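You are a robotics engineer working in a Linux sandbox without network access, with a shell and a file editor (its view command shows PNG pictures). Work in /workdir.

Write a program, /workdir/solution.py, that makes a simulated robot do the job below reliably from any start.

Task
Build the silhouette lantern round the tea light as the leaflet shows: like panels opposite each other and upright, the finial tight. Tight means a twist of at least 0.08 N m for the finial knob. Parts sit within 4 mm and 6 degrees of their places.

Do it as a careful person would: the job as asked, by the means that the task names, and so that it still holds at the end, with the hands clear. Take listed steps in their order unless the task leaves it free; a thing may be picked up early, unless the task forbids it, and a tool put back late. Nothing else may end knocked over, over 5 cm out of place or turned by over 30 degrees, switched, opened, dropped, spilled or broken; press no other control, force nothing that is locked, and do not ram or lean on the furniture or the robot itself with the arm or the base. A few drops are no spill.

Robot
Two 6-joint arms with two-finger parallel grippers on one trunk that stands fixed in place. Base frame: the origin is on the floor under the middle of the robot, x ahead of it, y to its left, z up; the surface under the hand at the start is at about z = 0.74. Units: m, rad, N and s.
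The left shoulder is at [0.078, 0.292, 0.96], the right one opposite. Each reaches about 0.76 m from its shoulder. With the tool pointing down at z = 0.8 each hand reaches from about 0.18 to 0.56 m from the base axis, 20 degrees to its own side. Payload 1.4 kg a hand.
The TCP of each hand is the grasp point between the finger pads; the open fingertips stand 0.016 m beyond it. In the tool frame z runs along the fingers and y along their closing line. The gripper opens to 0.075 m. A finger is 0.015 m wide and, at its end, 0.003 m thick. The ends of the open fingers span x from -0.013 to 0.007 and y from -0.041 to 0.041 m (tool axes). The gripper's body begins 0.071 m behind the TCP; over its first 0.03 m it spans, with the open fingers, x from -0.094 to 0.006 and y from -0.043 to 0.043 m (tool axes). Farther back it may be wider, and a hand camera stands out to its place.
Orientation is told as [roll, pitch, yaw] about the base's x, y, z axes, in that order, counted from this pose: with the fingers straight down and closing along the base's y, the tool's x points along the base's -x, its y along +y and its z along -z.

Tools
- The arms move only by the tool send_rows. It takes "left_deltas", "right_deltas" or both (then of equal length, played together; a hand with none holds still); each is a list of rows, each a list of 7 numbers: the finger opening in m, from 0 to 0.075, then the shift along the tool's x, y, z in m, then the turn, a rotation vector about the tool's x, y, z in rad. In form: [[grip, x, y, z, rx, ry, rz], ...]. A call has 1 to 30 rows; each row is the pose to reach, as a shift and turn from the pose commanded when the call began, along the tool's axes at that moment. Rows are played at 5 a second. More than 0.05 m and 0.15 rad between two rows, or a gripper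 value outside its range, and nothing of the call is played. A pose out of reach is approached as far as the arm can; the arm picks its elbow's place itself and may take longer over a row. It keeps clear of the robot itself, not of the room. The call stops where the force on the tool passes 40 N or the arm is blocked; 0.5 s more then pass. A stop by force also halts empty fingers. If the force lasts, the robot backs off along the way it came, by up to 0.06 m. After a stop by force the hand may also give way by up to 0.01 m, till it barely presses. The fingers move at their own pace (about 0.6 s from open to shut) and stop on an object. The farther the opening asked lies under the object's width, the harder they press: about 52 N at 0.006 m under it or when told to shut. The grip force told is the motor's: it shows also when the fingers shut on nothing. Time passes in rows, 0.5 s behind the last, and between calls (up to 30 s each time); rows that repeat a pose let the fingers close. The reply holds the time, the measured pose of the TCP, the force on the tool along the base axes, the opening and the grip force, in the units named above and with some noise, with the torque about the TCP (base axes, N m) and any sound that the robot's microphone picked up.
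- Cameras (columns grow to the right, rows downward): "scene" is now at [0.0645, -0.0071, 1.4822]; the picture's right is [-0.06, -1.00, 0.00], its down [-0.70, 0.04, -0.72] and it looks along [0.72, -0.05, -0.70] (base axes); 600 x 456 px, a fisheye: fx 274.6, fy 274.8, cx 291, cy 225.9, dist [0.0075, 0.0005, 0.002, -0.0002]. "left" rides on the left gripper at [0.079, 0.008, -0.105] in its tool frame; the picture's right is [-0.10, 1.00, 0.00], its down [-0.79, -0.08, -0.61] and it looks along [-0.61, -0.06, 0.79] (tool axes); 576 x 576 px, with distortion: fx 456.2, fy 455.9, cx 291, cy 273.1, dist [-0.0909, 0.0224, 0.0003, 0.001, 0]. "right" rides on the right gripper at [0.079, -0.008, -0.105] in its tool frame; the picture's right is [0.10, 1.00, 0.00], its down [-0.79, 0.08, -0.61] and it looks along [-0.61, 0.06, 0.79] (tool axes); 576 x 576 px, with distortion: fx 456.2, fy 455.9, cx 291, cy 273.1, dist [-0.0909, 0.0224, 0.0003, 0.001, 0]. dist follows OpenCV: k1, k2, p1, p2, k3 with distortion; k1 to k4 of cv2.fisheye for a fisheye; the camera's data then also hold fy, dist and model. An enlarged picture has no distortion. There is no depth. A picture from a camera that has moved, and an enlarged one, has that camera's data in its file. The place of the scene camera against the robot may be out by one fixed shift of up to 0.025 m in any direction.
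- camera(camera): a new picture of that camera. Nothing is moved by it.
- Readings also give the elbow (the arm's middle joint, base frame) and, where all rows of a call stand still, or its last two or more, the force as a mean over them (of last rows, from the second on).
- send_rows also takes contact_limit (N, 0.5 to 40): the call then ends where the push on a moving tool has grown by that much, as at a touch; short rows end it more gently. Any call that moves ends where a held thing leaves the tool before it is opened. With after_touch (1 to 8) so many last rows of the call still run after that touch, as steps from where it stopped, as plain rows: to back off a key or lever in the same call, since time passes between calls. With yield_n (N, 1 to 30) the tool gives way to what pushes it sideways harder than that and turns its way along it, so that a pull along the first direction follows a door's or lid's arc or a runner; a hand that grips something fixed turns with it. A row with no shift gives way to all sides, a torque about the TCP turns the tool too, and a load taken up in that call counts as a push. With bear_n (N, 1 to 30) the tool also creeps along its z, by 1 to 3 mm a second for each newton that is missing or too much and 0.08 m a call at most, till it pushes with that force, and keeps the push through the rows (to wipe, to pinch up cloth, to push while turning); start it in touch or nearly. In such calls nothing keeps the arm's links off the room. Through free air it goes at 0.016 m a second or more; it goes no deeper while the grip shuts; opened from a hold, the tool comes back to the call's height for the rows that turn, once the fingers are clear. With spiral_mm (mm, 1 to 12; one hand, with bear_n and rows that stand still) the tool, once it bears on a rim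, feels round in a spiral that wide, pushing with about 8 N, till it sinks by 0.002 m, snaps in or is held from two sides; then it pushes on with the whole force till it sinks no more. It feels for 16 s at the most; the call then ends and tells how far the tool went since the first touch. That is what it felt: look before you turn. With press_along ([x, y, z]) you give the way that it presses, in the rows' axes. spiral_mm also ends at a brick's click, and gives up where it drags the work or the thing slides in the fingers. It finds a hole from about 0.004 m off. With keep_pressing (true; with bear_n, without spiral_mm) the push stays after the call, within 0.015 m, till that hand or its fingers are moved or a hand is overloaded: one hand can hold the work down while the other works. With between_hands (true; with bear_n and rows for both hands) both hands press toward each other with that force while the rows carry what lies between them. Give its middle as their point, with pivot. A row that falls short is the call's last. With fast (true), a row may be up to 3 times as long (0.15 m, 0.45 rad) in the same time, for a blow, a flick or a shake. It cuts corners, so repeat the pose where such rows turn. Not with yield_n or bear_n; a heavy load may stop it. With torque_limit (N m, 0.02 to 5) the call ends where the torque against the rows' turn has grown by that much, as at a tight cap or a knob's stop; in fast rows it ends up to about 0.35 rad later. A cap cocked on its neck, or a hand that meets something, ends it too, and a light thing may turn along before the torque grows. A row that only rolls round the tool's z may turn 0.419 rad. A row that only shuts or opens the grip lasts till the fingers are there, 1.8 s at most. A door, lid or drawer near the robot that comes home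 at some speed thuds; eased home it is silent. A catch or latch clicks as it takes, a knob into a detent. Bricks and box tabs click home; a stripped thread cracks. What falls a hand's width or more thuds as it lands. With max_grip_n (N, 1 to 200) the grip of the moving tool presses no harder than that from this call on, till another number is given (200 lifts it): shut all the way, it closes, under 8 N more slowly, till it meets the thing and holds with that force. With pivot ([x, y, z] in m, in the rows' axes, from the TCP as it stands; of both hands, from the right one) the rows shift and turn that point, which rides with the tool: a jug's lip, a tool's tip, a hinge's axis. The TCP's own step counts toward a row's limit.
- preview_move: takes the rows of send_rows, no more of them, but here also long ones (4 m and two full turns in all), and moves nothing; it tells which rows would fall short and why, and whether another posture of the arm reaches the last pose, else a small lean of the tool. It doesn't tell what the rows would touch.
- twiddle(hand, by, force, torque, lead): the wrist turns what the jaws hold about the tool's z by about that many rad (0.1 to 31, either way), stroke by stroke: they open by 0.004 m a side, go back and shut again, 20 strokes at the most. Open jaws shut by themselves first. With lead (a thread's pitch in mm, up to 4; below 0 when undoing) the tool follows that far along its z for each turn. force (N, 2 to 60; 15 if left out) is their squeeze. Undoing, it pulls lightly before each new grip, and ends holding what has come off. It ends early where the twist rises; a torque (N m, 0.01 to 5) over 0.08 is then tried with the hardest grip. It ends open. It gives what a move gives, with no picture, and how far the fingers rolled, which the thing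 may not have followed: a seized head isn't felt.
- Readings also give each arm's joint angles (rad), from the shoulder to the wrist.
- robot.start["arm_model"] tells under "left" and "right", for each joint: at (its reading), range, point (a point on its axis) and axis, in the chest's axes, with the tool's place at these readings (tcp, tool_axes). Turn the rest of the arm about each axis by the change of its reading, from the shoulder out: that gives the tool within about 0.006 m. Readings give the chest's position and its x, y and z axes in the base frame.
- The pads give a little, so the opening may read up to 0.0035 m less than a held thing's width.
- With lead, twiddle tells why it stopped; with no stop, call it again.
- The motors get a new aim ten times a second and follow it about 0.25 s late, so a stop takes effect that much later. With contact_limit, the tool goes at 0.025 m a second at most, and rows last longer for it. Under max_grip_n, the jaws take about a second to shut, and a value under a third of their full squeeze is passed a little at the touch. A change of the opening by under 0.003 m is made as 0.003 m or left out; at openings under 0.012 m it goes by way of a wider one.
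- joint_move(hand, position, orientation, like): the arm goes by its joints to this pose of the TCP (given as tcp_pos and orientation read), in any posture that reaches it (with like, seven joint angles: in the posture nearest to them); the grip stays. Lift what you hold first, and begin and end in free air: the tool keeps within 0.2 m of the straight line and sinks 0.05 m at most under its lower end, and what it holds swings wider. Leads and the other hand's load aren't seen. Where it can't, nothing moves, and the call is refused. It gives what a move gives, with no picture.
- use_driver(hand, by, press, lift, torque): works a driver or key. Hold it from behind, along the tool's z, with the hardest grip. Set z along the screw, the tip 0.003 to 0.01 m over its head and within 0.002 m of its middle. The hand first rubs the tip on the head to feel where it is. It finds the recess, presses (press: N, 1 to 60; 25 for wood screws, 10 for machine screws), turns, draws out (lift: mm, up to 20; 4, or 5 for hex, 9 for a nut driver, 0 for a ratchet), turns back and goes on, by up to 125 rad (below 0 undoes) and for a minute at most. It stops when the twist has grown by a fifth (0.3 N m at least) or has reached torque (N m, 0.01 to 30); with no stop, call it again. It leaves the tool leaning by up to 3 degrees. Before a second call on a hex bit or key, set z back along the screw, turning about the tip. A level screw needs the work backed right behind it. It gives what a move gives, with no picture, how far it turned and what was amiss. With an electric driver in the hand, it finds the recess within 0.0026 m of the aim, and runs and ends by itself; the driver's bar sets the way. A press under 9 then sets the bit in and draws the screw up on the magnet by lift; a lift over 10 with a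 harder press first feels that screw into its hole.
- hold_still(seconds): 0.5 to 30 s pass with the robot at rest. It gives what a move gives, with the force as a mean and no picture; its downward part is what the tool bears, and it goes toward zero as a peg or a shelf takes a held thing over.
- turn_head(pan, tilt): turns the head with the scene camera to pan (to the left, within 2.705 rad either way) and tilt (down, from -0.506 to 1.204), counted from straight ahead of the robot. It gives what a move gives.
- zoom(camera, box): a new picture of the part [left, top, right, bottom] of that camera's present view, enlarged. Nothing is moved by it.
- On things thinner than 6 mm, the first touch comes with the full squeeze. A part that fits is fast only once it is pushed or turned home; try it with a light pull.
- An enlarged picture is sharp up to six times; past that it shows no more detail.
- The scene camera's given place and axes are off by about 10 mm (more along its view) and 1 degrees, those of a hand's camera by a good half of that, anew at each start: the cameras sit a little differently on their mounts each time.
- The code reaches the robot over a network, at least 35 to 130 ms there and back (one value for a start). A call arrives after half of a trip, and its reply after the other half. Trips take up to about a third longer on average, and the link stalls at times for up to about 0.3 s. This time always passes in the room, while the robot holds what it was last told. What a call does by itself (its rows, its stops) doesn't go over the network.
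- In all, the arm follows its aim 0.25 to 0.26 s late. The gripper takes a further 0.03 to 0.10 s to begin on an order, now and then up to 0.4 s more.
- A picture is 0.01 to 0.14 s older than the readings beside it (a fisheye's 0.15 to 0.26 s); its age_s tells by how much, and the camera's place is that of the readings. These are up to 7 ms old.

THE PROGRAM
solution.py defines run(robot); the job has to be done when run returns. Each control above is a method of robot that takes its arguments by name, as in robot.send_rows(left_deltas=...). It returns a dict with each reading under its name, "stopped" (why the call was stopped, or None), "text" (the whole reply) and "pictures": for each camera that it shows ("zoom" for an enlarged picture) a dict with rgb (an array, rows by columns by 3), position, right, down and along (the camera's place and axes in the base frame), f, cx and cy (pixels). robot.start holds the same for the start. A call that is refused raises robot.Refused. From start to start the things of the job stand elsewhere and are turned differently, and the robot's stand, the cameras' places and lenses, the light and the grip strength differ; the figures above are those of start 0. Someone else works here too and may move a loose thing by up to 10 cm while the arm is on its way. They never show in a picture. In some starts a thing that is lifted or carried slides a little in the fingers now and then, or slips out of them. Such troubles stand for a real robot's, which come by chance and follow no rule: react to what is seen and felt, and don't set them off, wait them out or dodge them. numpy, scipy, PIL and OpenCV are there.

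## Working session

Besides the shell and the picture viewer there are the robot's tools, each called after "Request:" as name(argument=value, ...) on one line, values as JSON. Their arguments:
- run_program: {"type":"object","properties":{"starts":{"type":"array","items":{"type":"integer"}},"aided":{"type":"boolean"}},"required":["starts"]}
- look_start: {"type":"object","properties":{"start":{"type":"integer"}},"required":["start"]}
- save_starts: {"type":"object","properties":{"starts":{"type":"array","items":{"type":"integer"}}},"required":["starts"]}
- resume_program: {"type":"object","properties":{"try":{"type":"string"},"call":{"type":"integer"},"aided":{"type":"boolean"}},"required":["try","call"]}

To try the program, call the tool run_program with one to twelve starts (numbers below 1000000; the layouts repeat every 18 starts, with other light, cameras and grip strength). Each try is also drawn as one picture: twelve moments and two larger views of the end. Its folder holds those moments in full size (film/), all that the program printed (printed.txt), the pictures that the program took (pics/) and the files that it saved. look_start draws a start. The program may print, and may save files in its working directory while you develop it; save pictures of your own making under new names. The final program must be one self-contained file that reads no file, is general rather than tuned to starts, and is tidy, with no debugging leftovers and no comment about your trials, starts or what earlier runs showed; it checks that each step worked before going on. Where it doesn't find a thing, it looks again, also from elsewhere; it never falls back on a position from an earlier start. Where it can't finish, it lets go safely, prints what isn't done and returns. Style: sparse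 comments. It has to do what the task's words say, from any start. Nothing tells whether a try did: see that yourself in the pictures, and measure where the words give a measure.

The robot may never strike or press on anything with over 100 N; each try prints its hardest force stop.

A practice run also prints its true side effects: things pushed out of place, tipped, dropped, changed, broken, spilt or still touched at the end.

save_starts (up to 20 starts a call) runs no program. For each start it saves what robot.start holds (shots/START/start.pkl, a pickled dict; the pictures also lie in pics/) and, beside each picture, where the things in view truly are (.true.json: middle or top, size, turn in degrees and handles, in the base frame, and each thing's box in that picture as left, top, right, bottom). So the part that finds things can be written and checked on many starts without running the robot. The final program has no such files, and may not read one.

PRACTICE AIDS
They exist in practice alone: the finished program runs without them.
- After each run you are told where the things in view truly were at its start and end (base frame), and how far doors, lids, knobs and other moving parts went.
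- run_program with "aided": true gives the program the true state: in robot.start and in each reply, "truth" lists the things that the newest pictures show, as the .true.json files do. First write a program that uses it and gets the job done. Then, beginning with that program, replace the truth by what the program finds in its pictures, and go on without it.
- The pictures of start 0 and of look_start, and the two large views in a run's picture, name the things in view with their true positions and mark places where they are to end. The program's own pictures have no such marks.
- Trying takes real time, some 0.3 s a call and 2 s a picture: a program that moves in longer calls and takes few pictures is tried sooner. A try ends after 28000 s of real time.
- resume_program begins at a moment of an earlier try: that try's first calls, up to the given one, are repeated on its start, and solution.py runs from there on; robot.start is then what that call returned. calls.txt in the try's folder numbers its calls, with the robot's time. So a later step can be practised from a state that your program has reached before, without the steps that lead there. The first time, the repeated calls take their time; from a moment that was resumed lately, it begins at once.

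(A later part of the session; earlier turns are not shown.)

```bash
cd /workdir && cat src/a_geom.py src/b_shape.py src/d_models.py
```

```text
from contextlib import suppress
from functools import cached_property, lru_cache
from itertools import product

import numpy as np
from PIL import Image, ImageDraw
from scipy import ndimage as ndi
from scipy.optimize import least_squares
from scipy.sparse.csgraph import dijkstra
from scipy.spatial import ConvexHull
from scipy.spatial.transform import Rotation

MM = 0.001
DEG = np.pi / 180
EX, EY, EZ = np.eye(3)
DOWN = np.diag([-1.0, 1.0, -1.0])


class Failed(Exception):
    pass


# ---------------------------------------------------------------- geometry

def unit(v):
    return v / np.linalg.norm(v, axis=-1, keepdims=True)


def turn(w):
    a = np.sqrt(w[0] ** 2 + w[1] ** 2 + w[2] ** 2)
    if a < 1e-12:
        return np.eye(3)
    k = np.array([[0, -w[2], w[1]], [w[2], 0, -w[0]], [-w[1], w[0], 0]]) / a
    return np.eye(3) + np.sin(a) * k + (1 - np.cos(a)) * k @ k


def turn_of(R):
    return Rotation.from_matrix(R[:3, :3]).as_rotvec()


def pose(p=(0, 0, 0), R=None):
    T = np.eye(4)
    T[:3, 3] = p
    if R is not None:
        T[:3, :3] = R
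    return T


def twist(x):
    return pose(x[:3], turn(x[3:6]))


def twist_of(T):
    return np.r_[T[:3, 3], turn_of(T)]


def inv(T):
    return pose(-T[:3, :3].T @ T[:3, 3], T[:3, :3].T)


def apply(T, P):
    return np.asarray(P, float) @ T[:3, :3].T + T[:3, 3]


def gap(A, B):
    """Shift and turn from pose A to pose B, in the outer frame."""
    return np.r_[B[:3, 3] - A[:3, 3], turn_of(B[:3, :3] @ A[:3, :3].T)]


def nudged(T, d):
    d = np.r_[d, np.zeros(6 - len(d))]
    return pose(T[:3, 3] + d[:3], turn(d[3:]) @ T[:3, :3])


def swung(T, point, w):
    """Pose T turned by the rotation vector w about a point of the outer frame."""
    return pose(point, turn(w)) @ pose(-np.asarray(point)) @ T


def between(A, B, n):
    return [nudged(A, gap(A, B) * k / n) for k in range(1, n + 1)]


def jacobian(fn, x, step=1e-6):
    y = fn(x)
    return y, np.stack([(fn(x + step * e) - y) / step for e in np.eye(len(x))], -1)


def wrap(a, period=2 * np.pi):
    return (a + period / 2) % period - period / 2


def level_axes(T):
    return turn(np.arctan2(T[1, 0], T[0, 0]) * EZ)


def squared(T, like, turns):
    """Pose T, turned about its z by whole parts of a turn to come nearest to another."""
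    return max((T @ pose(R=turn(2 * np.pi * k / turns * EZ)) for k in range(turns)), key=lambda P: P[:3, 0] @ like[:3, 0])


# ---------------------------------------------------------------- shapes

DARK = np.ones(3) / np.sqrt(3)
ANY = np.zeros(3)


def edge(a, b, face, out, behind=ANY, tint=ANY, step=3 * MM):
    """Samples of an edge: point, tangent, face normal, way off the face, a normal that has to
    look away from the camera, and the colour change met on leaving the face."""
    a, b = np.asarray(a, float), np.asarray(b, float)
    n = max(1, round(np.linalg.norm(b - a) / step))
    points = a + (b - a) * (0.05 + 0.9 * (np.arange(n)[:, None] + 0.5) / n)
    return np.c_[points, np.tile(np.r_[unit(b - a), face, out, behind, tint], (n, 1))]


def outline(points, tint=ANY, folds=None, step=3 * MM):
    """The edges of a convex piece: its silhouette and, if a tint is given for them, its sharp folds."""
    hull = ConvexHull(points)
    normals, found = hull.equations[:, :3], []
    for i, corners in enumerate(hull.simplices):
        for k, j in enumerate(hull.neighbors[i]):
            cos = normals[i] @ normals[j]
            if cos < 0.9999:
                a, b = hull.points[np.delete(corners, k)]
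                out = unit(normals[j] - cos * normals[i])
                found.append(edge(a, b, normals[i], out, normals[j], tint, step))
                if folds is not None and cos < 0.9 and tuple(normals[i, ::-1]) > tuple(normals[j, ::-1]):
                    found.append(edge(a, b, normals[i], out, -normals[j], folds, step))
    return np.vstack(found)


def square(centre, half, inward, tint, step):
    sign = -1 if inward else 1
    return np.vstack([edge(centre + half * (d - e), centre + half * (d + e), EZ, sign * d, ANY, tint, step)
                      for d, e in ((EX, EY), (EY, EX), (-EX, EY), (-EY, EX))])


def box(xs, ys, zs):
    return np.array([[x, y, z] for x in xs for y in ys for z in zs]) * MM


def lathe(profile, n=36):
    a = np.arange(n) * 2 * np.pi / n
    return np.vstack([np.c_[r * np.cos(a), r * np.sin(a), np.full(n, z)] for r, z in profile]) * MM


class Shape:
    """Convex pieces, which hide and obstruct, and the edges that are looked for in pictures."""

    def __init__(self, pieces, edges=(), black=False):
        self.pieces, self.black = pieces, black
        self.planes = [np.unique(ConvexHull(p).equations.round(7), axis=0) for p in pieces]
        self.edges = np.vstack(edges) if len(edges) else np.zeros((0, 18))


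class Frame:
    """A pose, in the world or on a parent; with a spread it is free to be fitted."""

    def __init__(self, T, spread=None, parent=None, shape=None):
        self.T, self.parent, self.shape = T, parent, shape
        self.spread = None if spread is None else np.asarray(spread, float) * MM
        self.support = 0.0

    def world(self):
        return self.T if self.parent is None else self.parent.world() @ self.T

    def chain(self):
        return [self] + (self.parent.chain() if self.parent else [])


def corners_of(body):
    return apply(body.world(), np.vstack(body.shape.pieces))


# ---------------------------------------------------------------- the kit and the gripper (mm)

PAPER = unit(np.array([0.2, 0.3, 0.9]))
SOCKET = 36 * MM
BASE_HEIGHT = 26 * MM
TABLE_TOP, BOARD_TOP, BOARD_HALF = 0.74, 0.749, np.array([0.15, 0.33])
CORNERS = [np.array([a, b, 0]) * SOCKET for a, b in ((1, -1), (1, 1), (-1, -1), (-1, 1))]


def base_shape():
    a = np.arange(40) * np.pi / 20
    ring = [edge(r * MM * (d - 0.05 * e) + 6.2 * MM * EZ, r * MM * (d + 0.05 * e) + 6.2 * MM * EZ, EZ, s * d, s * d)
            for d, e in zip(np.c_[np.cos(a), np.sin(a), 0 * a], np.c_[-np.sin(a), np.cos(a), 0 * a])
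            for r, s in ((22.6, 1), (20.4, -1))]
    holes = [square(c, 6.25 * MM, True, -DARK, 2.2 * MM) for c in CORNERS]
    sides = outline(box((-54, 54), (-54, 54), (-18, -1)), ANY, ANY)
    edges = [square(ANY, 54 * MM, False, ANY, 4 * MM), sides[np.abs(sides[:, 5]) > 0.5], *holes, *ring]
    return Shape([box((-54, 54), (-54, 54), (-26, 0))], edges)


def post_shape():
    """Origin at the middle of its foot."""
    tenon, shaft = box((-5.7, 5.7), (-5.7, 5.7), (0, 20)), box((-5.85, 5.85), (-5.85, 5.85), (20, 108))
    E, F = outline(tenon, DARK, step=0.8 * MM), outline(shaft, DARK, step=2.5 * MM)
    edges = [E[E[:, 2] < 0.1 * MM], E[np.abs(E[:, 5]) > 0.5][::3], F[np.abs(F[:, 5]) > 0.5]]
    crown = np.array([[5.9, -5.9], [5.9, -1.7], [3.2, -1.7], [3.2, 1.7], [5.9, 1.7], [5.9, 5.9]])
    for k in range(4):
        line = np.c_[crown, np.full(6, 108)] * MM @ turn(k * 90 * DEG * EZ)
        edges += [edge(a, b, EZ, unit(np.cross(b - a, EZ)), step=1.4 * MM) for a, b in zip(line, line[1:])]
    return Shape([tenon, shaft], edges, black=True)


def panel_shape():
    """Origin at the middle of its lower edge, x along that edge."""
    plate = box((-32.5, 32.5), (-1.2, 1.2), (0, 86))
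    edges = [outline(plate, folds=ANY)]
    for side in (1, -1):
        window = box((-26.5, 26.5), (1.2 * side,), (6, 80))[[0, 1, 3, 2, 0]]
        for a, b in zip(window, window[1:]):
            inward = unit(window[:4].mean(0) - (a + b) / 2)
            edges.append(edge(a, b, side * EY, inward, inward, PAPER))
    return Shape([plate], edges)


def turned_shape(profiles):
    edges = []
    for profile in profiles:
        wide = max(profile)[0] > 5
        E = outline(lathe(profile, 36 if wide else 16), ANY, ANY, 2.5 * MM)
        crowded = wide & (np.hypot(E[:, 0], E[:, 1]) < 4 * MM) & (np.arctan2(E[:, 1], E[:, 0]) % (40 * DEG) > 10 * DEG)
        edges.append(E[~crowded])
    return Shape([lathe(p, 12) for p in profiles], edges)


def roof_shape():
    skirt = box((-46, 46), (-46, 46), (0, 7))
    hat = np.vstack([box((-48, 48), (-48, 48), (7, 9)), box((-14, 14), (-14, 14), (30,))])
    knob = turned_shape([[(13.9, 30), (13.9, 49)], [(2.9, 49), (2.9, 54), (2, 55)]])
    edges = np.vstack([outline(skirt, step=4 * MM), outline(hat, ANY, ANY, 4 * MM), knob.edges])
    hidden = np.isclose(edges[:, 2, None], np.array([30, 49]) * MM).any(1) & (edges[:, 8] < -0.5)
    return Shape([skirt, hat] + knob.pieces, [edges[~hidden]])


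def finger_shape(opening):
    edges = []
    for side in (1, -1):
        tip, kink, shoulder, nail, heel, back = (
            np.array([[4.5, 2.2, 14.9], [6.6, 6.3, -14.6], [7, 19.5, -46], [4.5, -0.6, 14.9], [-8.2, -0.6, 14.7],
                      [-34.6, 0.3, -18.9]]) * MM + opening / 2 * EY) * [1, side, 1]
        out = side * EY
        edges += [edge(tip, kink, EX, out, ANY, DARK), edge(kink, shoulder, EX, out, ANY, DARK),
                  edge(nail, tip, EX, EZ, ANY, DARK, 1.4 * MM), edge(nail, heel, -out, EZ, ANY, DARK),
                  edge(heel, back, -out, -EX, ANY, DARK)]
    return Shape([], edges)


@lru_cache(None)
def gripper_shape(opening):
    y = opening / 2 - 0.6
    pieces = [box((-94, 7), (-47, 47), (-101, -71)), box((-84, -14), (-30, 30), (-205, -101)),
              box((-14, 80), (-12, 12), (-135, -123)), box((79, 111), (-22, 22), (-145, -112))]
    for side in (1, -1):
        levels = [box(xs, (side * y, side * (y + t)), zs) for xs, t, zs in (
            ((-10, 6), 4, (16,)), ((-34, 7), 8, (-14.6,)), ((-62, 8), 20, (-42,)), ((-94, 8), 28, (-54, -72)))]
        pieces += [np.vstack(pair) for pair in zip(levels, levels[1:])]
    return Shape(pieces, black=True)


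BASE, POST, PANEL, ROOF = base_shape(), post_shape(), panel_shape(), roof_shape()
LIGHT = turned_shape([[(18, 0), (19, 1), (19, 18)], [(1.9, 18), (3.6, 23.5), (0.6, 35)]])
FINIAL = turned_shape([[(11, 0), (11, 8)], [(11, 8.2), (13, 12.3), (13, 21.3), (8.1, 28.3), (2.7, 31)]])
RACK = Shape([box((-15, 15), (-88, 88), (0, 24))])
HOLDER = Shape([box((-25, 25), (-8, 8), (0, 14))])
BOARD = Shape([box((-400, 400), (-700, 700), (-50, 0))])
LEAFLET = Shape([box((0, 100), (-220, 220), (0, 275))])
TRUNK = Shape([box((-200, 135), (-380, 380), (0, 855)), box((-200, 45), (-150, 150), (855, 1600))])
HOLES = Shape([box((-6.5, 6.5), (-6.5, 6.5), (-1, -0.1)) + c for c in CORNERS], black=True)

# Colours that tell where to look for a thing: the colour, points of the thing, and the share of them that is enough.
LOOKS = {
    BASE: [("grey", box((-50, -25, 25, 50), (-50, -25, 25, 50), (0,)), 1)],
    POST: [("black", box((-2.5, 2.5), (-2.5, 2.5), range(45, 108, 10)), 1),
           ("lit", box((0,), (-16, 16), (50, 70, 90)), 0.7), ("lit", box((-3, 3), (-3, 3), (122, 128)), 0.7)],
    PANEL: [("warm", np.r_[box((-29.5, 29.5), (0,), range(23, 84, 12)), box(range(-20, 21, 10), (0,), (83,))], 1),
            ("white", box(range(-22, 23, 11), (0,), range(28, 78, 12)), 0.3)],
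    ROOF: [("copper", box((-44, -22, 22, 44), (-44, -22, 22, 44), (9,)), 1)],
    LIGHT: [("white", lathe([(15, 4), (15, 16)], 10), 1)],
    FINIAL: [("brass", lathe([(8, 4), (10, 12), (10, 20)], 8), 0.85)],
}
FALLEN = {
    POST: ("black", box((-2.5, 2.5), (-2.5, 2.5), np.linspace(2, 106, 13)), 1),
    PANEL: ("paper", box((-23, -12, 12, 23), (0,), np.linspace(10, 76, 8)), 0.5),
    ROOF: ("rosy", np.r_[box((-44, 0, 44), (-44, 0, 44), (3,)), box((-25, 25), (-25, 25), (18,)), lathe([(11, 34), (11, 46)], 6)], 1),
    LIGHT: LOOKS[LIGHT][0],
    FINIAL: ("brass", lathe([(9, 2), (11, 12), (11, 21), (4, 28)], 8), 0.9),
}
# The right half of each panel's figure.
FIGURES = {"fir": [(0, 72), (13, 50), (7, 50), (18, 31), (11, 31), (23, 12), (0, 12)],
           "butterfly": [(0, 48), (11, 62), (26, 65), (26, 56), (17, 46), (8, 41), (17, 34), (22, 26), (18, 18), (9, 17), (0, 34)]}
```

```bash
cd /workdir && cat src/e_arm.py src/f_room.py
```

```text
# ---------------------------------------------------------------- arms

JOINTS = [0, 1, 3, 4, 5, 6]
OPEN = 0.075
LEVER = np.array([1, 1, 1, 0.15, 0.15, 0.15])
STIFFNESS = np.array([80, 80, 80, 10, 10, 10])


def upright(yaw, lean):
    """Tool axes with the closing line level, the camera behind and the fingers leaning ahead."""
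    return turn(yaw * EZ) @ turn(-lean * EY) @ DOWN


def framing(lens, eye, points, margin):
    """The square part of a camera's picture that holds these points."""
    P = apply(inv(eye), points)
    xy = P[:, :2] / np.maximum(P[:, 2:], 0.01)
    r = np.maximum(np.linalg.norm(xy, axis=1, keepdims=True), 1e-9)
    if lens["model"] == "fisheye":
        xy = xy * np.arctan(r) / r
    else:
        xy = xy * (1 + lens["dist"][0] * np.minimum(r, 1) ** 2 + lens["dist"][1] * np.minimum(r, 1) ** 4)
    size = np.array(lens["rgb"].shape[1::-1])
    uv = np.clip(xy * lens["f"] + [lens["cx"], lens["cy"]], 0, size)
    side = np.ptp(uv, axis=0).max() + 2 * margin * lens["f"] / max(P[:, 2].mean(), 0.05)
    side = np.clip(side, 70, size.min())
    corner = np.clip((uv.min(0) + uv.max(0) - side) / 2, 0, size - side)
    return [float(c) for c in (*corner, *(corner + side))]


class Arm:
    def __init__(self, robot, name):
        self.robot, self.name, self.side = robot, name, 1 if name == "left" else -1
        model, chest = robot.start["arm_model"][name], np.array(robot.start["chest position"])
        self.zero = np.array(model["at"])[JOINTS]
        self.points = np.array(model["point"])[JOINTS] + chest
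        self.axes = unit(np.array(model["axis"])[JOINTS])
        self.low, self.high = np.array(model["range"])[JOINTS].T
        u, _, vt = np.linalg.svd(np.array(model["tool_axes"]).T)
        self.rest = pose(np.array(model["tcp"]) + chest, u @ vt)
        self.errors, self.sightings, self.patch = np.zeros(15), [], np.eye(4)
        self.hand, self.load, self.girth, self.errand = Frame(np.eye(4)), None, 0.0, []
        self.lash, self.bearing, self.idle_twists = 0.0, 0.0, []
        self.note(robot.start)
        self.lens = robot.start["pictures"][name]
        self.eye = Frame(inv(self.told) @ told_pose(self.lens), parent=self.hand)
        self.command, self.aim, self.grip = self.told, self.q, OPEN
        self.sag = np.array([0, -4, -3, 0, 0, 0]) * MM
        self.drag = np.array([9, 23, 15, 14, 11, 12]) * MM
        self.wide = self.joints(pose([0.17, self.side * 0.58, 1.0], upright(self.side, 0)))
        self.home = self.joints(pose([0.265, self.side * 0.44, 1.0], upright(0, 0)))

    def links(self, q):
        T, axes, points = np.eye(4), [], []
        for axis, point, angle in zip(self.axes, self.points, q - self.zero):
            axes.append(T[:3, :3] @ axis)
            points.append(apply(T, point))
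            R = turn(axis * angle)
            T = T @ pose(point - R @ point, R)
        return T @ self.rest, np.array(axes), np.array(points)

    def forward(self, q):
        return self.links(q)[0]

    def rates(self, q):
        T, axes, points = self.links(q)
        return T, np.r_[np.cross(axes, T[:3, 3] - points).T, axes.T]

    def inverse(self, goal, q):
        for _ in range(25):
            T, J = self.rates(q)
            miss = gap(T, goal)
            if np.abs(miss).max() < 2e-6:
                return q
            q = q + np.clip(np.linalg.solve(J.T @ J + 1e-6 * np.eye(6), J.T @ miss), -0.4, 0.4)
        return None

    def modelled(self, q, errors):
        return pose(errors[6:9]) @ self.forward(q + errors[:6]) @ twist(errors[9:])

    def tool(self, q):
        """Where the tool truly is at these joint readings, as far as the camera has told."""
        return self.modelled(q, self.errors) @ self.patch

    def leeway(self, q):
        return min((q - self.low).min(), (self.high - q).min(), q[2] - 0.25)

    def joints(self, goal, near=None, margin=0.02):
        if near is None:
            bearing = np.arctan2(*(goal[:3, 3] - self.points[0])[1::-1])
            yaw = np.arctan2(-goal[0, 1], goal[1, 1])
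            near = np.array([-self.side * bearing, 0.8, 1.1, 1.2, 1.57, self.side * wrap(yaw - bearing)])
        e = self.errors
        q = self.inverse(pose(-e[6:9]) @ goal @ inv(twist(e[9:]) @ self.patch), near + e[:6])
        return None if q is None or self.leeway(q - e[:6]) < margin else q - e[:6]

    def learn(self, lasting=True):
        """Takes in the hand's pose as a picture has just shown it."""
        if lasting:
            self.sightings = [s for s in self.sightings if np.abs(s[0] - self.q).max() > 0.06][-19:]
            self.sightings.append((self.q, self.hand.T))
            spread = np.array([50] * 6 + [20] * 3 + [2.5] * 3 + [8] * 3) * MM

            def misses(errors):
                rows = [gap(self.modelled(q, errors), T) * LEVER / (0.8 * MM) for q, T in self.sightings]
                return np.concatenate(rows + [errors / spread])

            for _ in range(3 if len(self.sightings) < 8 else 1):
                miss, J = jacobian(misses, self.errors)
                w = (1 + (miss / 3) ** 2) ** -0.25
                self.errors = self.errors - np.linalg.lstsq(J * w[:, None], miss * w, rcond=None)[0]
        self.patch = inv(self.modelled(self.q, self.errors)) @ self.hand.T

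    def note(self, reply):
        R = Rotation.from_euler("xyz", reply[self.name + "_orientation"]).as_matrix()
        self.told = pose(reply[self.name + "_tcp_pos"], R @ DOWN)
        read = np.array(reply[self.name + "_joint angles"])[JOINTS]
        q = self.inverse(self.told, read)
        self.motors = read if q is None else q
        self.bearing = np.clip(self.bearing, self.motors[0] - self.lash, self.motors[0] + self.lash)
        self.q = np.r_[self.bearing, self.motors[1:]]
        self.width = reply[self.name + "_gripper_width"]
        self.hand.T, self.hand.shape = self.tool(self.q), gripper_shape(round(self.width / MM))
        self.reply = reply

    def jump(self, q):
        """Goes there by the joints, which also makes the commanded pose known."""
        T = self.forward(q)
        angles = Rotation.from_matrix(T[:3, :3] @ DOWN).as_euler("xyz")
        self.note(self.robot.joint_move(hand=self.name, position=T[:3, 3].tolist(), orientation=angles.tolist(),
                                        like=np.insert(q, 2, 0).tolist()))
        self.command, self.aim = T, q

    def play(self, aims, rest=1, **options):
        """Sends joint aims as rows; says whether all were played."""
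        rows, last = [], self.aim
        for aim in aims:
            aim = np.clip(aim, self.low + 0.004, self.high - 0.004)
            step = gap(self.forward(last), self.forward(aim))
            n = int(max(np.linalg.norm(step[:3]) / 0.04, np.linalg.norm(step[3:]) / 0.13)) + 1
            rows += list(np.linspace(last, aim, n + 1)[1:])
            last = aim
        rows += [last] * rest
        for k in range(0, len(rows), 30):
            part = rows[k:k + 30]
            deltas = [[self.grip, *twist_of(inv(self.command) @ self.forward(q))] for q in part]
            reply = self.robot.send_rows(**{self.name + "_deltas": deltas}, **options)
            self.note(reply)
            if self.load and self.width < max(self.girth - 6 * MM, 0.5 * MM):
                self.command, self.aim = self.told, self.motors
                raise Failed("the %s has slipped out of the fingers" % self.unload().name)
            if reply["stopped"] or "out of reach" in reply["text"]:
                self.command, self.aim = self.told, self.motors
                return False
            self.command, self.aim = self.forward(part[-1]), part[-1]
        return True

    def unload(self):
        part, self.load, self.errand = self.load, None, []
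        part.T, part.parent, part.doubtful = part.world(), None, True
        return part

    def follow(self, path, loads=None):
        """Moves through joint positions, leading each joint by what its friction and its load take."""
        aims, last, way, lead = [], self.q, np.zeros(6), self.drag + self.lash * np.eye(6)[0]
        for k, q in enumerate(path):
            ahead = path[min(k + 3, len(path) - 1)] - last
            if way[0] * ahead[0] < -0.0012:
                self.bearing = last[0]
            way = np.where(np.abs(ahead) > 0.0012, np.sign(ahead), way)
            aims.append(q + self.sag + way * lead + (0 if loads is None else loads[k] / STIFFNESS))
            last = q
        first, done = self.q, self.play(aims)
        if done and loads is None:
            miss = np.clip(last - self.q, -0.008, 0.008) * (np.abs(last - first) > 0.003)
            self.sag, self.drag = self.sag + 0.2 * miss, np.clip(self.drag + 0.12 * miss * way, 0.004, 0.04)
        return done

    def path(self, poses):
        qs = [self.q]
        for T in poses:
            qs.append(self.joints(T, qs[-1], 0.0))
            if qs[-1] is None:
                raise Failed("a pose is out of reach")
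        return qs[1:]

    def slide(self, goal, step=8 * MM):
        n = int(np.abs(gap(self.hand.T, goal) * LEVER).max() / step) + 2
        return self.follow(self.path(between(self.hand.T, goal, n)))

    def press(self, poses, point, force, start=None):
        """Goes through the poses while a point of the hand pushes with a force that grows from start."""
        path = self.path(poses)
        forces = np.linspace(force if start is None else start, force, len(path) + 1)[1:]
        loads = []
        for q, F in zip(path, forces):
            T, J = self.rates(q)
            loads.append(J.T @ np.r_[F, np.cross(T[:3, :3] @ point, F)])
        return self.follow(path, loads)

    def reach(self, goal, tolerance, point=ANY, tries=3):
        for _ in range(tries):
            if np.abs((apply(self.hand.T, point) - apply(goal, point)) * [1, 1, 0.7]).max() > tolerance:
                self.slide(goal)

    def rise(self, height):
        """Straight up, but leaning about the closing line where the arm can't get there otherwise."""
        for lean in (0, 0.08, -0.08, 0.16, -0.16, 0.3, -0.3, 0.5, -0.5):
            goal = nudged(self.hand.T, height * EZ) @ pose(R=turn(lean * EY))
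            if self.joints(goal, self.q) is not None:
                break
        return self.slide(goal)

    def carry(self, pose_of_load):
        return self.slide(pose_of_load @ inv(self.load.T))

    def push(self, pose_of_load, rows, point, force, start=None):
        """Moves the load to a pose while a point of it pushes with a force."""
        goal = pose_of_load @ inv(self.load.T)
        swing = np.abs(self.path(between(self.hand.T, goal, rows))[-1] - self.q)[1:3].max()
        poses = between(self.hand.T, goal, max(rows, int(swing / 0.023)))
        return self.press(poses, apply(self.load.T, point), force, start)

    def relax(self):
        self.play([self.motors + self.sag])

    def set_grip(self, opening, **options):
        self.grip = float(opening)
        self.play([], **options)

    def view(self, points, margin):
        corners = framing(self.lens, self.eye.world(), points, margin)
        return View(self.robot.zoom(camera=self.name, box=corners)["pictures"]["zoom"], self.eye)

    def calibrate(self):
        """Finds the camera's place on the gripper from the fingers' outlines."""
        shots = []
        for opening in (0.04, OPEN):
            self.set_grip(opening)
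            self.play([], rest=3)
            picture = self.robot.zoom(camera=self.name, box=[40, 76, 540, 576])["pictures"]["zoom"]
            shots.append((picture, finger_shape(self.width)))
        best = None
        for depth in (0, -8 * MM, 8 * MM):
            eye = Frame(self.eye.T @ pose(depth * EZ), [4, 4, 8, 7, 7, 7])
            views = [View(picture, eye) for picture, _ in shots]
            fingers = [Frame(np.eye(4), shape=shape) for _, shape in shots]
            fit(views, fingers, 14 * MM, list(zip(views, fingers)))
            support = np.mean([f.support for f in fingers])
            if best is None or support > best[0]:
                best = support, eye.T
        if best[0] > 0.6:
            self.eye.T = best[1]
        return best[0] > 0.6


# ---------------------------------------------------------------- keeping clear

def placed(shape, T):
    R = T[:3, :3]
    return [(apply(T, points), np.c_[planes[:, :3] @ R.T, planes[:, 3] - planes[:, :3] @ R.T @ T[:3, 3]])
            for points, planes in zip(shape.pieces, shape.planes)]


@lru_cache(None)
def beam(length):
    return Shape([box((-34, length + 34), (-36, 36), (-34, 34))])


def limbs(arm, q):
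    """Upper arm, forearm and the two parts of the wrist."""
    _, axes, points = arm.links(q + arm.errors[:6])
    points, pieces = points + arm.errors[6:9], []
    wrist = points[4] + axes[4] * ((points[5] - points[4]) @ axes[4])
    for a, b in ((points[1], points[2]), (points[2], points[3]), (points[3], wrist), (wrist, points[4])):
        x = unit(b - a)
        pieces += placed(beam(round(np.linalg.norm(b - a) / MM)), pose(a, np.c_[x, axes[1], np.cross(x, axes[1])]))
    return pieces


def berth(arm, q, gripper):
    """The room left before the robot itself stops the gripper, short of its trunk and of the arm's shoulder."""
    P = apply(arm.forward(q), np.vstack(gripper.pieces))
    trunk = np.hypot(*np.maximum(P - TRUNK.pieces[0].max(0), 0).T[::2])
    return min(trunk.min() - 0.045, np.hypot(*(P[:32] - arm.points[0]).T[:2]).min() - 0.09)


def off_the_board(T, opening):
    """Whether all of a gripper at this pose but its fingertips keeps off the board."""
    P = np.vstack(gripper_shape(round(opening / MM)).pieces)
    return apply(T, P[P[:, 2] < -0.02])[:, 2].min() > BOARD_TOP + 3 * MM


class Room:
    """What one arm has to keep clear of. The other arm counts as somewhat thicker than it is drawn here."""

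    def __init__(self, arm, bodies, other=None):
        self.arm, self.known = arm, {}
        self.pieces = [p for b in bodies if arm.hand not in b.chain() for p in placed(b.shape, b.world())]
        self.swell = np.zeros(len(self.pieces))
        if other:
            self.add_arm(other, other.q)

    def add_arm(self, other, q):
        T = other.tool(q)
        pieces = placed(other.hand.shape, T) + limbs(other, q)
        pieces += placed(other.load.shape, T @ other.load.T) if other.load else []
        self.pieces, self.swell = self.pieces + pieces, np.r_[self.swell, np.full(len(pieces), 0.03)]

    @cached_property
    def bounds(self):
        return np.array([p.min(0) for p, _ in self.pieces]), np.array([p.max(0) for p, _ in self.pieces])

    def distance(self, pieces, enough=0.05):
        least, (low, high) = enough, self.bounds
        for points, planes in pieces:
            apart = np.maximum(low - points.max(0), points.min(0) - high).max(1)
            for k in np.flatnonzero(apart - self.swell < least):
                corners, faces = self.pieces[k]
                least = min(least, max(apart[k], ((points @ faces[:, :3].T).min(0) + faces[:, 3]).max(),
                                       ((corners @ planes[:, :3].T).min(0) + planes[:, 3]).max()) - self.swell[k])
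        return least

    def clearance(self, q, opening=None):
        """The least distance of the arm from the rest: as it is, or without a load at this opening."""
        arm, T = self.arm, self.arm.tool(q)
        shape = arm.hand.shape if opening is None else gripper_shape(round(opening / MM))
        pieces = placed(shape, T) + limbs(arm, q)
        if arm.load and opening is None:
            pieces += placed(arm.load.shape, T @ arm.load.T)
        return min(self.distance(pieces), berth(arm, q, shape))

    def trouble(self, T, opening):
        """How awkward a pose of the hand is; inf where it can't be taken."""
        key = (T.round(4) + 0.0).tobytes(), opening
            q = self.arm.joints(T, margin=0.04)
            clearance = -1 if q is None else self.clearance(q, opening)
            self.known[key] = np.inf if clearance < 1.5 * MM else (
                3 * max(0, 1 - clearance / 0.012) ** 2 + 3 * max(0, 1 - self.arm.leeway(q) / 0.25) ** 2
                + 10 * max(0, 0.95 - q[2]) ** 2)

    def troubles(self, poses, opening):
        total = 0
        for T in poses:
            total += self.trouble(T, opening) if total < np.inf else 0
        return total

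    def steps(self, a, b):
        n = int(np.abs((b - a) * [0.5, 0.5, 0.4, 0.3, 0.3, 0.15]).max() / 0.014) + 1
        return np.linspace(a, b, n + 1)[1:]

    def route(self, start, goal, margin=0.025):
        """Joint positions to pass on a clear way, or None."""
        arm = self.arm
        ends = [(arm.tool(q), self.clearance(q)) for q in (start, goal)]

        def clear(a, b):
            for q in self.steps(a, b)[::-1]:
                T = arm.tool(q)
                need = min(c - MM + 0.2 * np.linalg.norm(gap(T, E) * LEVER) for E, c in ends)
                if self.clearance(q) < min(need, margin):
                    return False
            return True

        if clear(start, goal):
            return [goal]
        rng, nodes = np.random.default_rng(1), [start, goal]
        for k in range(40):
            T = ends[k % 2][0] if k < 16 else arm.tool(start + rng.random() * (goal - start))
            size = 0.3 + k / 30
            back = unit((arm.points[0] - T[:3, 3]) * [1, 1, 0])
            shift = EZ * rng.uniform(0.04, 0.16) + back * rng.uniform(0, 0.08) + rng.normal(size=3) * 0.03
            q = arm.joints(nudged(T, np.r_[shift, np.cross(EZ, back) * rng.uniform(0, 0.3)] * size))
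            if q is not None and self.clearance(q) > margin:
                nodes.append(q)
        cost = np.array([[np.linalg.norm((a - b) * [1, 1, 1, 0.6, 0.6, 0.3]) + 0.15 for a in nodes] for b in nodes])
        tried = set()
        while True:
            total, before = dijkstra(cost, indices=0, return_predecessors=True)
            if np.isinf(total[1]):
                return None
            way = [1]
            while way[0]:
                way.insert(0, before[way[0]])
            for a, b in zip(way, way[1:]):
                if (a, b) not in tried and not clear(nodes[a], nodes[b]):
                    cost[a, b] = cost[b, a] = 0
                    break
                tried.add((a, b))
            else:
                return [nodes[k] for k in way[1:]]
```

```bash
cd /workdir && cat src/g_parts.py src/h_bench.py
```

```text
# ---------------------------------------------------------------- parts, grips and the poses of each fitting

LEANS = (0, 10, 20, 30, 40, 50, -10, -20)
QUARTERS = [turn(k * 90 * DEG * EZ) for k in range(4)]
POST_TILT, ROOF_SEAT, STUD_TOP = 14, 81 * MM, 55 * MM


def grips(heights, leans=LEANS, shifts=(0,), yaws=(0,)):
    """Costs and poses of the hand on an upright part, the lowest corner of the fingertips at one of these heights."""
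    return [((lean / 35) ** 2 + 0.02 * abs(x) + 0.06 * (z - heights[0]),
             pose(R=turn(yaw * DEG * EZ)) @ pose(np.array([x, 0, z + 7 * abs(np.sin(lean * DEG))]) * MM,
                                                 upright(0, lean * DEG)) @ pose([0.001, 0, -0.016]))
            for z in heights for lean in leans for x in shifts for yaw in yaws]


def side_grips(places, bias):
    """The same on a part that lies with its y up, at these places along its z. bias is the cost of
    the tool's x and z pointing towards the part's top."""
    frames = [(0.03 * abs(z - places[0]), pose(z * MM * EZ, np.c_[EZ, EX, EY])) for z in places]
    return [(first + cost + np.linalg.norm(bias) + (F @ grip)[2, [0, 2]] @ bias, F @ grip)
            for first, F in frames for cost, grip in grips([-5], (0, 15, 30, 45, -15, -25), yaws=(0, 180))]


class Rest:
    """A way to stand on the board: its pose there, the turn after which it looks the same, a step of that turn,
    and how far the pose is in doubt (mm, mrad)."""

    def __init__(self, T, period, step, spread, stand=None):
        self.T, self.period, self.step, self.spread = T, period * DEG, step * DEG, np.array(spread, float)
        self.stand = stand


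RESTS = {
    BASE: [Rest(pose(BASE_HEIGHT * EZ), 90, 2.5, [5, 5, 0.1, 0.1, 0.1, 50])],
    POST: [Rest(pose(), 90, 15, [3, 3, 0.1, 5, 5, 200], Shape([box((-15, 15), (-15, 15), (0, 24))]))],
    PANEL: [Rest(pose(R=turn(a * DEG * EX)), 180, 3, [3, 3, 0.1, 40, 0.1, 60], HOLDER) for a in (5, -5)],
    ROOF: [Rest(pose(), 90, 3, [5, 5, 0.1, 0.1, 0.1, 50])],
    LIGHT: [Rest(pose(), 0, 1, [5, 5, 0.1, 0.1, 0.1, 0.1]),
            Rest(pose(-2 * MM * EZ, turn(25 * DEG * EY)), 360, 15, [5, 5, 0.1, 50, 50, 0.1])],
    FINIAL: [Rest(pose(), 0, 1, [5, 5, 0.1, 0.1, 0.1, 0.1])],
}


# The play of the posts in their sockets and of the roof on them, and the finial's way down the stud.
SWAYS = {POST: grid([0], [0], [0], span(0.036, 0.004), span(0.036, 0.004), [0]),
         ROOF: grid(span(0.006, 0.001), span(0.006, 0.001), [0], [0], [0], span(0.105, 0.015)),
         FINIAL: grid([0], [0], np.linspace(-7.2, -1, 32) * MM, [0], [0], [0])}
# Ways to slide between the fingers: a little, or far.
SLIPS = [grid(span(0.009, 0.0015), [0], span(0.024, 0.0015), [0], span(0.15, 0.025), [0]),
         grid(span(0.02, 0.002), [0], span(0.03, 0.002), [0], span(0.51, 0.03), [0])]
STRAYS = grid(span(0.021, 0.001), span(0.021, 0.001), [0], [0], [0], [0])


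class Kind:
    """count: in the kit; turns: how many turns about z leave it the same; width: between the fingers; rise: the lift that frees it;
    force: of the grip; slack and play: how far its pose is in doubt where it stands and in the hand."""

    def __init__(self, shape, count, turns, holds, width, rise, force, slack, play):
        self.count = count
        self.shape, self.holds, self.width, self.rise, self.force = shape, holds, width * MM, rise * MM, force
        self.turns = [pose(R=turn(2 * np.pi * k / turns * EZ)) for k in range(turns)]
        self.slack, self.play = np.array(slack, float), np.array(play, float)
        self.wide, self.free = min(self.width + 18 * MM, OPEN), min(self.width + 11 * MM, OPEN)


KINDS = {
    "tea light": Kind(LIGHT, 1, 24, grips([8]), 38, 45, 15, [4, 4, 0.7, 5, 5, 0.1], [3, 2, 3, 20, 40, 0.1]),
    "post": Kind(POST, 4, 4, grips([62, 70, 78]), 12, 40, 55, [4, 4, 0.5, 8, 8, 2], [3, 0.7, 3, 8, 30, 0.2]),
    "panel": Kind(PANEL, 4, 2, grips([55, 64], (0, 10, 20, 25, 30, 35, 40, 45), range(-14, 15, 7)), 2.4, 34, 45, [3, 3, 0.3, 20, 2, 10],
                  [3, 0.7, 3, 6, 30, 6]),
    "roof": Kind(ROOF, 1, 4, grips([33], yaws=range(0, 90, 15)), 28, 45, 45, [4, 4, 1, 5, 5, 30], [3, 3, 3, 30, 30, 30]),
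    "finial": Kind(FINIAL, 1, 24, grips([10]), 26, 45, 20, [4, 4, 0.7, 5, 5, 0.1], [3, 2, 3, 15, 40, 0.1]),
}
LYING = {name: Kind(KINDS[name].shape, 0, 1, holds, width, 45, force, [4, 1.5, 4, 15, 40, 15], [0.5, 3, 3, 120, 8, 8])
         for name, holds, width, force in (("tea light", side_grips([9], (0, 10)), 38, 15),
                                           ("post", side_grips([20, 12, 34, 55, 80, 98], (3, -2)), 12, 40),
                                           ("panel", side_grips([20, 12, 34, 55, 75], (3, -2)), 65, 12),
                                           ("finial", side_grips([16], (0, 10)), 26, 20))}


class Part(Frame):
    """stands: it was found upright on the board or in its stand; lying: it is to be taken, or is held, from the side."""

    def __init__(self, name, T, stands=True, doubtful=False):
        super().__init__(T, shape=KINDS[name].shape)
        self.name, self.stands, self.doubtful = name, stands, doubtful
        self.figure, self.seat, self.fitted, self.lying = None, None, False, False

    @property
    def kind(self):
        return (LYING if self.lying else KINDS)[self.name]

    @property
    def height(self):
        return np.vstack(self.shape.pieces)[:, 2].max()

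    def headroom(self, T, up=EZ):
        """The lift that takes the fingertips of a hand at this pose clear over the part."""
        tips = apply(T, box((-10, 6), (0,), (16,)))
        return max((corners_of(self) @ up).max() + 0.011 - (tips @ up).min(), self.kind.rise)


def post_pose(socket, way, slack, height, tilt=POST_TILT):
    """A post leaning towards a corner of its socket, with its low corner slack short of it at a height (mm)."""
    corner = 5.7 * MM * way
    lean = turn(np.cross(EZ, unit(way)) * tilt * DEG)
    return socket @ pose(corner + (height * EZ - slack * way) * MM, lean) @ pose(-corner)


def panel_pose(slot, x, y, z, roll=0, swing=0):
    """A panel with its first corner at x, y, z (mm) of the slot, the other corner raised and swung aside."""
    R = turn(swing * DEG * EZ) @ turn(-roll * DEG * EY)
    return slot @ pose(np.array([x, y, z]) * MM, R) @ pose(32.5 * MM * EX)


def light_uses(base):
    return [([base @ R, nudged(base @ R, 0.04 * EZ)], base @ R) for R in KINDS["tea light"].turns]


def post_uses(base, corner):
    sockets = [base @ pose(corner, R) for R in QUARTERS]
    return [([post_pose(socket, way, 3.5, 18), nudged(socket, 0.02 * EZ), nudged(socket, -0.02 * EZ)], (socket, way))
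            for socket in sockets for way in np.sign(CORNERS)]


def panel_uses(base, side):
    slots = [base @ pose(side * SOCKET, R) for R in QUARTERS if abs(R[:, 0] @ side) < 0.5]
    return [([slot, panel_pose(slot, -26.5, 0, 100, 12), panel_pose(slot, -32.5, 0, 80)], slot) for slot in slots]


def roof_uses(base):
    seats = [base @ pose(ROOF_SEAT * EZ, R) for R in QUARTERS]
    return [([T, nudged(T, 0.03 * EZ)], T) for T in seats]


def finial_uses(top):
    poses = [top @ R for R in KINDS["finial"].turns]
    return [([nudged(T, 0.02 * EZ), T @ pose(R=turn(-0.7 * EZ)), T @ pose(R=turn(0.7 * EZ))], T) for T in poses]


# ---------------------------------------------------------------- looking and moving

def note(*words):
    pass


class Bench:
    def __init__(self, robot):
        self.robot = robot
        self.arms = [Arm(robot, "left"), Arm(robot, "right")]
        self.things, self.trunk = [], Frame(np.eye(4), shape=TRUNK)
        self.base = self.head = self.area = self.rack = None
        self.picks = []

    def other(self, arm):
        return self.arms[arm is self.arms[0]]

    def bodies(self):
        return self.things + [arm.hand for arm in self.arms] + [self.trunk]

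    def room(self, arm):
        return Room(arm, self.bodies(), self.other(arm))

    def beside(self, arm):
        """The room that the other arm leaves, now and in the poses that it is about to take."""
        other = self.other(arm)
        room = Room(arm, [], other)
        for q in other.errand:
            room.add_arm(other, q)
        return room

    def set_errand(self, arm, poses):
        self.other(arm).errand, arm.errand = [], [q for q in map(arm.joints, poses) if q is not None]

    def travel(self, arm, q):
        if q is None:
            raise Failed("a pose is out of reach")
        if np.abs(q - arm.q).max() < 0.01:
            return
        room = self.room(arm)
        way = room.route(arm.q, q) or room.route(arm.q, q, 0.012)
        if way is None:
            raise Failed("no clear way for the %s arm" % arm.name)
        path = np.vstack([room.steps(a, b) for a, b in zip([arm.q] + way, way)])
        keep = sorted({0, *range(1, len(path), 2), *range(max(len(path) - 3, 0), len(path))})
        if np.abs(q - arm.q).max() > 0.4:
            arm.patch = np.eye(4)
        if not arm.follow(list(path[keep])):
            raise Failed("the %s arm was stopped on its way" % arm.name)

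    def park(self, arm):
        self.travel(arm, arm.home)

    def go(self, arm, T):
        """Takes the hand to a pose, after the other arm has made way if it has to."""
        q = arm.joints(T)
        if q is not None and (self.beside(arm).clearance(q) < 0.015 or self.room(arm).route(arm.q, q) is None):
            with suppress(Failed):
                self.park(self.other(arm))
        self.travel(arm, q)

    def measure(self, views, free, reach, fixed=()):
        """Fits the frames in free, each within its spread, to the edges of those and the fixed bodies."""
        for frame, spread in free.items():
            frame.spread = np.asarray(spread, float) * MM
        shown = [b for b in [*free, *fixed] if b.shape and len(b.shape.edges)]
        fit(views, self.bodies(), reach, [(v, b) for v in views for b in shown])
        for frame in free:
            frame.spread = None
        return min(b.support for b in shown)

    def anchor(self, arm, reach=0.012, spread=(10, 10, 10, 30, 30, 30)):
        """Finds the hand's true pose from the base in its picture."""
        view = arm.view(corners_of(self.base), reach + 0.004)
        if self.measure([view], {arm.hand: spread}, reach, [self.base]) < 0.5:
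            arm.note(arm.reply)
            return False
        arm.learn(self.base.support > 0.8 and self.base.shares[view][1] > 90)
        return True

    def gauge(self, arm):
        """Measures the first joint's backlash: how far the hand stays behind on turning to and fro."""
        lags = []
        for way in (1, -1):
            arm.follow([arm.q + way * k * np.eye(6)[0] for k in (0.02, 0.035, 0.04)])
            expected = arm.modelled(arm.q, arm.errors)
            view = arm.view(corners_of(self.base), 0.012)
            if self.measure([view], {arm.hand: [3, 3, 3, 10, 10, 10]}, 0.008, [self.base]) > 0.7:
                seen = apply(expected @ inv(arm.hand.T), self.base.T[:3, 3]) - arm.points[0]
                lags.append(np.arctan2(seen[1], seen[0]) * arm.axes[0, 2])
        arm.lash = np.clip((lags[0] - lags[1]) / 2, 0, 0.012) if len(lags) == 2 else 0.003
        arm.sightings, arm.bearing = [], np.inf
        arm.note(arm.reply)
        self.anchor(arm)

    def lookouts(self, arm, point, distances, clear=0.035, count=400):
        """Clear joint positions from which the hand's camera has a point in view."""
        room, rng, found = self.room(arm), np.random.default_rng(0), []
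        bearing = np.arctan2(*(point - arm.points[0])[1::-1])
        for _ in range(count):
            yaw, lean, roll, up, aside = rng.uniform([-70, -10, -15, 18, -14], [70, 60, 15, 32, 14]) * DEG
            R = upright(bearing + yaw, lean) @ turn(roll * EX)
            sight = unit(np.array([-np.tan(up), np.tan(aside), 1]))
            q = arm.joints(pose(point - R @ (arm.eye.T[:3, 3] + rng.uniform(*distances) * sight), R), margin=0.08)
            if q is not None and room.clearance(q) > clear:
                found.append(q)
        return found

    def unseen(self, arm, q, points, owner=None):
        """The share of these points that the hand's camera would miss from there."""
        hand = Frame(arm.tool(q), shape=arm.hand.shape)
        eye = hand.T @ arm.eye.T
        P = apply(inv(eye), points)
        missed = np.abs(P[:, :2]).max(1) > 0.56 * P[:, 2]
        for body in self.bodies():
            if body is not owner and body.shape is not BOARD:
                missed |= ray_hits(eye[:3, 3], points, hand if body is arm.hand else body, 0) < 0.97
        return missed.mean()

    def marks(self):
        return apply(self.base.T, np.r_[CORNERS, 1.5 * np.array(CORNERS)] + 2 * MM * EZ)

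    def tune(self, arm):
        """Learns how the arm's readings are off, from looks at the base in widely different postures."""
        point, visited = self.base.T[:3, 3], [arm.q]
        for _ in range(10):
            first = not arm.sightings
            found = [q for q in self.lookouts(arm, point, (0.22, 0.42), 0.049 if len(arm.sightings) < 2 else 0.035)
                     if unit(apply(arm.tool(q), arm.eye.T[:3, 3]) - point)[2] > 0.48
                     and min(np.abs(q - v).max() for v in visited) > 0.1 and self.unseen(arm, q, self.marks()) < 0.2]
            if len(arm.sightings) >= 6 or not found:
                break
            if first:
                visited.append(max(found, key=lambda q: arm.tool(q)[2, 3] + 0.3 * min(arm.leeway(q), 0.3)))
            else:
                visited.append(max(found, key=lambda q: min(np.linalg.norm(q - v) for v in visited[1:])))
            try:
                self.travel(arm, visited[-1])
            except Failed:
                continue
            if self.anchor(arm, *((0.06, (25, 25, 25, 80, 80, 80)) if first else (0.02,))) and first:
                self.gauge(arm)
        self.park(arm)
        if len(arm.sightings) < 3:
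            raise Failed("the %s hand's camera doesn't find the base" % arm.name)

    def watch(self, worker, points, tried=()):
        """Brings the other hand's camera to where it sees these points across the worker's own view."""
        arm, middle = self.other(worker), points.mean(0)
        room = self.beside(arm)
        own = unit((middle - worker.eye.world()[:3, 3]) * [1, 1, 0])
        if arm.grip < OPEN:
            arm.set_grip(OPEN)

        def fault(q):
            way = middle - apply(arm.tool(q), arm.eye.T[:3, 3])
            return (self.unseen(arm, q, points) + 0.7 * self.unseen(arm, q, self.marks()) + 0.5 * np.linalg.norm(way)
                    + 0.5 * (unit(way * [1, 1, 0]) @ own) ** 2 + 0.3 * abs(unit(way)[2] + 0.5)
                    + 300 * max(0, 0.05 - room.distance(placed(arm.hand.shape, arm.tool(q)) + limbs(arm, q))) ** 2
                    + sum(np.abs(q - t).max() < 0.4 for t in tried))

        found = self.lookouts(arm, (middle + self.base.T[:3, 3]) / 2, (0.26, 0.46), count=600)
        for cost, q in sorted((fault(q), tuple(q)) for q in found)[:6]:
            if fault(arm.q) < cost + 0.12:
                return
            try:
                self.travel(arm, np.array(q))
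            except Failed:
                continue
            self.anchor(arm)
            note("watch", len(found), cost, self.base.support)
            return
        raise Failed("no place to watch from")

    def locate(self, arm, view, body, reach):
        """Finds the hand's pose from a body in its picture, if enough of that shows."""
        before = arm.hand.T
        for wider, support, hits in ((1, 0.5, 20), (4, 0.65, 70)):
            spread = wider * np.array([3, 3, 3, 8, 8, 8])
            if self.measure([view], {arm.hand: spread}, wider * reach, [body]) > support and body.shares[view][0] > hits:
                return True
            arm.hand.T = before
        return False

    def look(self, points, free=None, held=None):
        """Pictures of both hands: finds the hands from the base, then the free bodies and the held part."""
        free = {**{arm.hand: [1, 1, 1, 3, 3, 3] for arm in self.arms}, **(free or {})}
        shots = {arm.view(np.r_[corners_of(self.base)[1::2], points], 0.008): arm for arm in self.arms}
        views, sure = list(shots), [view for view, arm in shots.items() if self.locate(arm, view, self.base, 0.005)]
        if not sure:
            raise Failed("the base isn't where it was")
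        for body in [b for b in free if b.shape in SWAYS and b.seat is not None]:
            body.T = body.seat
            body.T = inv(body.parent.world()) @ seek(sure, body, self.bodies(), body.world() @ SWAYS[body.shape])[0]
            if body.shape is ROOF:
                self.measure(sure, {body: free[body]}, 0.002)
                sure += [view for view, arm in shots.items() if view not in sure and self.locate(arm, view, body, 0.008)]
        if held:
            free[held] = held.kind.play / 2
        self.measure(views, free, 0.0025, [self.base])
        if held:
            self.follow_slip(views, free, held)
        for arm in self.arms:
            arm.learn(False)

    def follow_slip(self, views, free, held):
        """Takes the held part to have slid, or its hand to be elsewhere, where that suits the pictures better."""
        hand, bodies = held.parent, self.bodies()
        pairs = [(v, b) for v in views for b in (held, self.base) if b.shares.get(v, (0, 0))[1] > 15]
        watcher, = [v for v in views if v.eye.parent is not hand]
        hits, count = held.shares.get(watcher, (0, 0))

        def state():
            score = np.mean([seek([v], b, bodies, b.world()[None])[1] for v, b in pairs]) if pairs else 0
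            return score, [(b, b.T, b.support) for b in free]

        def restore(frames):
            for body, T, support in frames:
                body.T, body.support = T, support

        def slid(slips):
            hold = pose(inv(held.T)[:3, 3] * [1, 0, 1])
            found, score = seek(views, held, bodies, held.world() @ hold @ slips @ inv(hold))
            if np.abs(gap(held.world(), found)[:3]).max() < 2 * MM or score < seek(views, held, bodies, held.world()[None])[1] - 0.02:
                return False
            held.T = inv(hand.T) @ found
            self.measure(views, free, 0.002, [self.base])
            return True

        def strayed(shifts):
            axes = pose(R=watcher.eye.world()[:3, :3])
            hand.T = seek([watcher], held, bodies, axes @ shifts @ inv(axes) @ held.world())[0] @ inv(held.T)
            self.measure(views, {**free, hand: [3, 3, 3, 6, 6, 6]}, 0.003, [self.base])
            return True

        score, first = state()
        best = score + 0.015, first
        for guess, ways, wanted in ((slid, SLIPS[0], True), (strayed, STRAYS, hits < 0.6 * count), (slid, SLIPS[1], held.support < 0.6)):
            restore(first)
            if wanted and guess(ways):
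                note("slid?", guess.__name__, score, state()[0], gap(first[list(free).index(hand)][1], hand.T)[:3] * 1000, twist_of(inv(first[list(free).index(held)][1]) @ held.T) * 1000)
                best = max(best, state(), key=lambda s: s[0])
        restore(best[1])

    def open_room(self, arm, part):
        return Room(arm, [b for b in self.things if b is not part and b.shape not in (BOARD, HOLES)] + [self.trunk])

    def best_use(self, room, part, grip, uses):
        costs = [(room.troubles([P @ grip for P in use[0]], part.kind.free), use) for use in uses]
        return min(costs, key=lambda t: t[0])

    def plan(self, part, uses, arms):
        """The least awkward arm, turn of the part, grip and use; a use has poses that the part is to take."""
        best, kind = (np.inf, None), part.kind
        for arm in arms:
            room = self.open_room(arm, part)
            for first, grip in sorted(kind.holds, key=lambda g: g[0]):
                if first >= best[0]:
                    break
                take = put = np.inf, None
                for R in kind.turns:
                    T = part.T @ R @ grip
                    reach = np.linalg.norm(T[:3, 3] - arm.points[1])
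                    if reach < 0.66 and abs(T[2, 1]) < 0.7 and off_the_board(T, kind.wide):
                        poses = [nudged(T, h * EZ) for h in np.linspace(0.006 * part.lying, part.headroom(T), 3)]
                        tried = sum(a is arm and np.linalg.norm(gap(P, T) * LEVER) < 0.03 for a, P in self.picks)
                        cost = 3 * reach + 20 * T[2, 1] ** 2 + tried + room.troubles(poses, kind.wide)
                        take = min(take, (cost, R), key=lambda t: t[0])
                if first + take[0] < best[0]:
                    put = self.best_use(room, part, grip, uses)
                if first + take[0] + put[0] < best[0]:
                    best = first + take[0] + put[0], (arm, take[1], grip, put[1])
        if best[1] is None:
            raise Failed("no way to take and place the " + part.name)
        return best[1]
```

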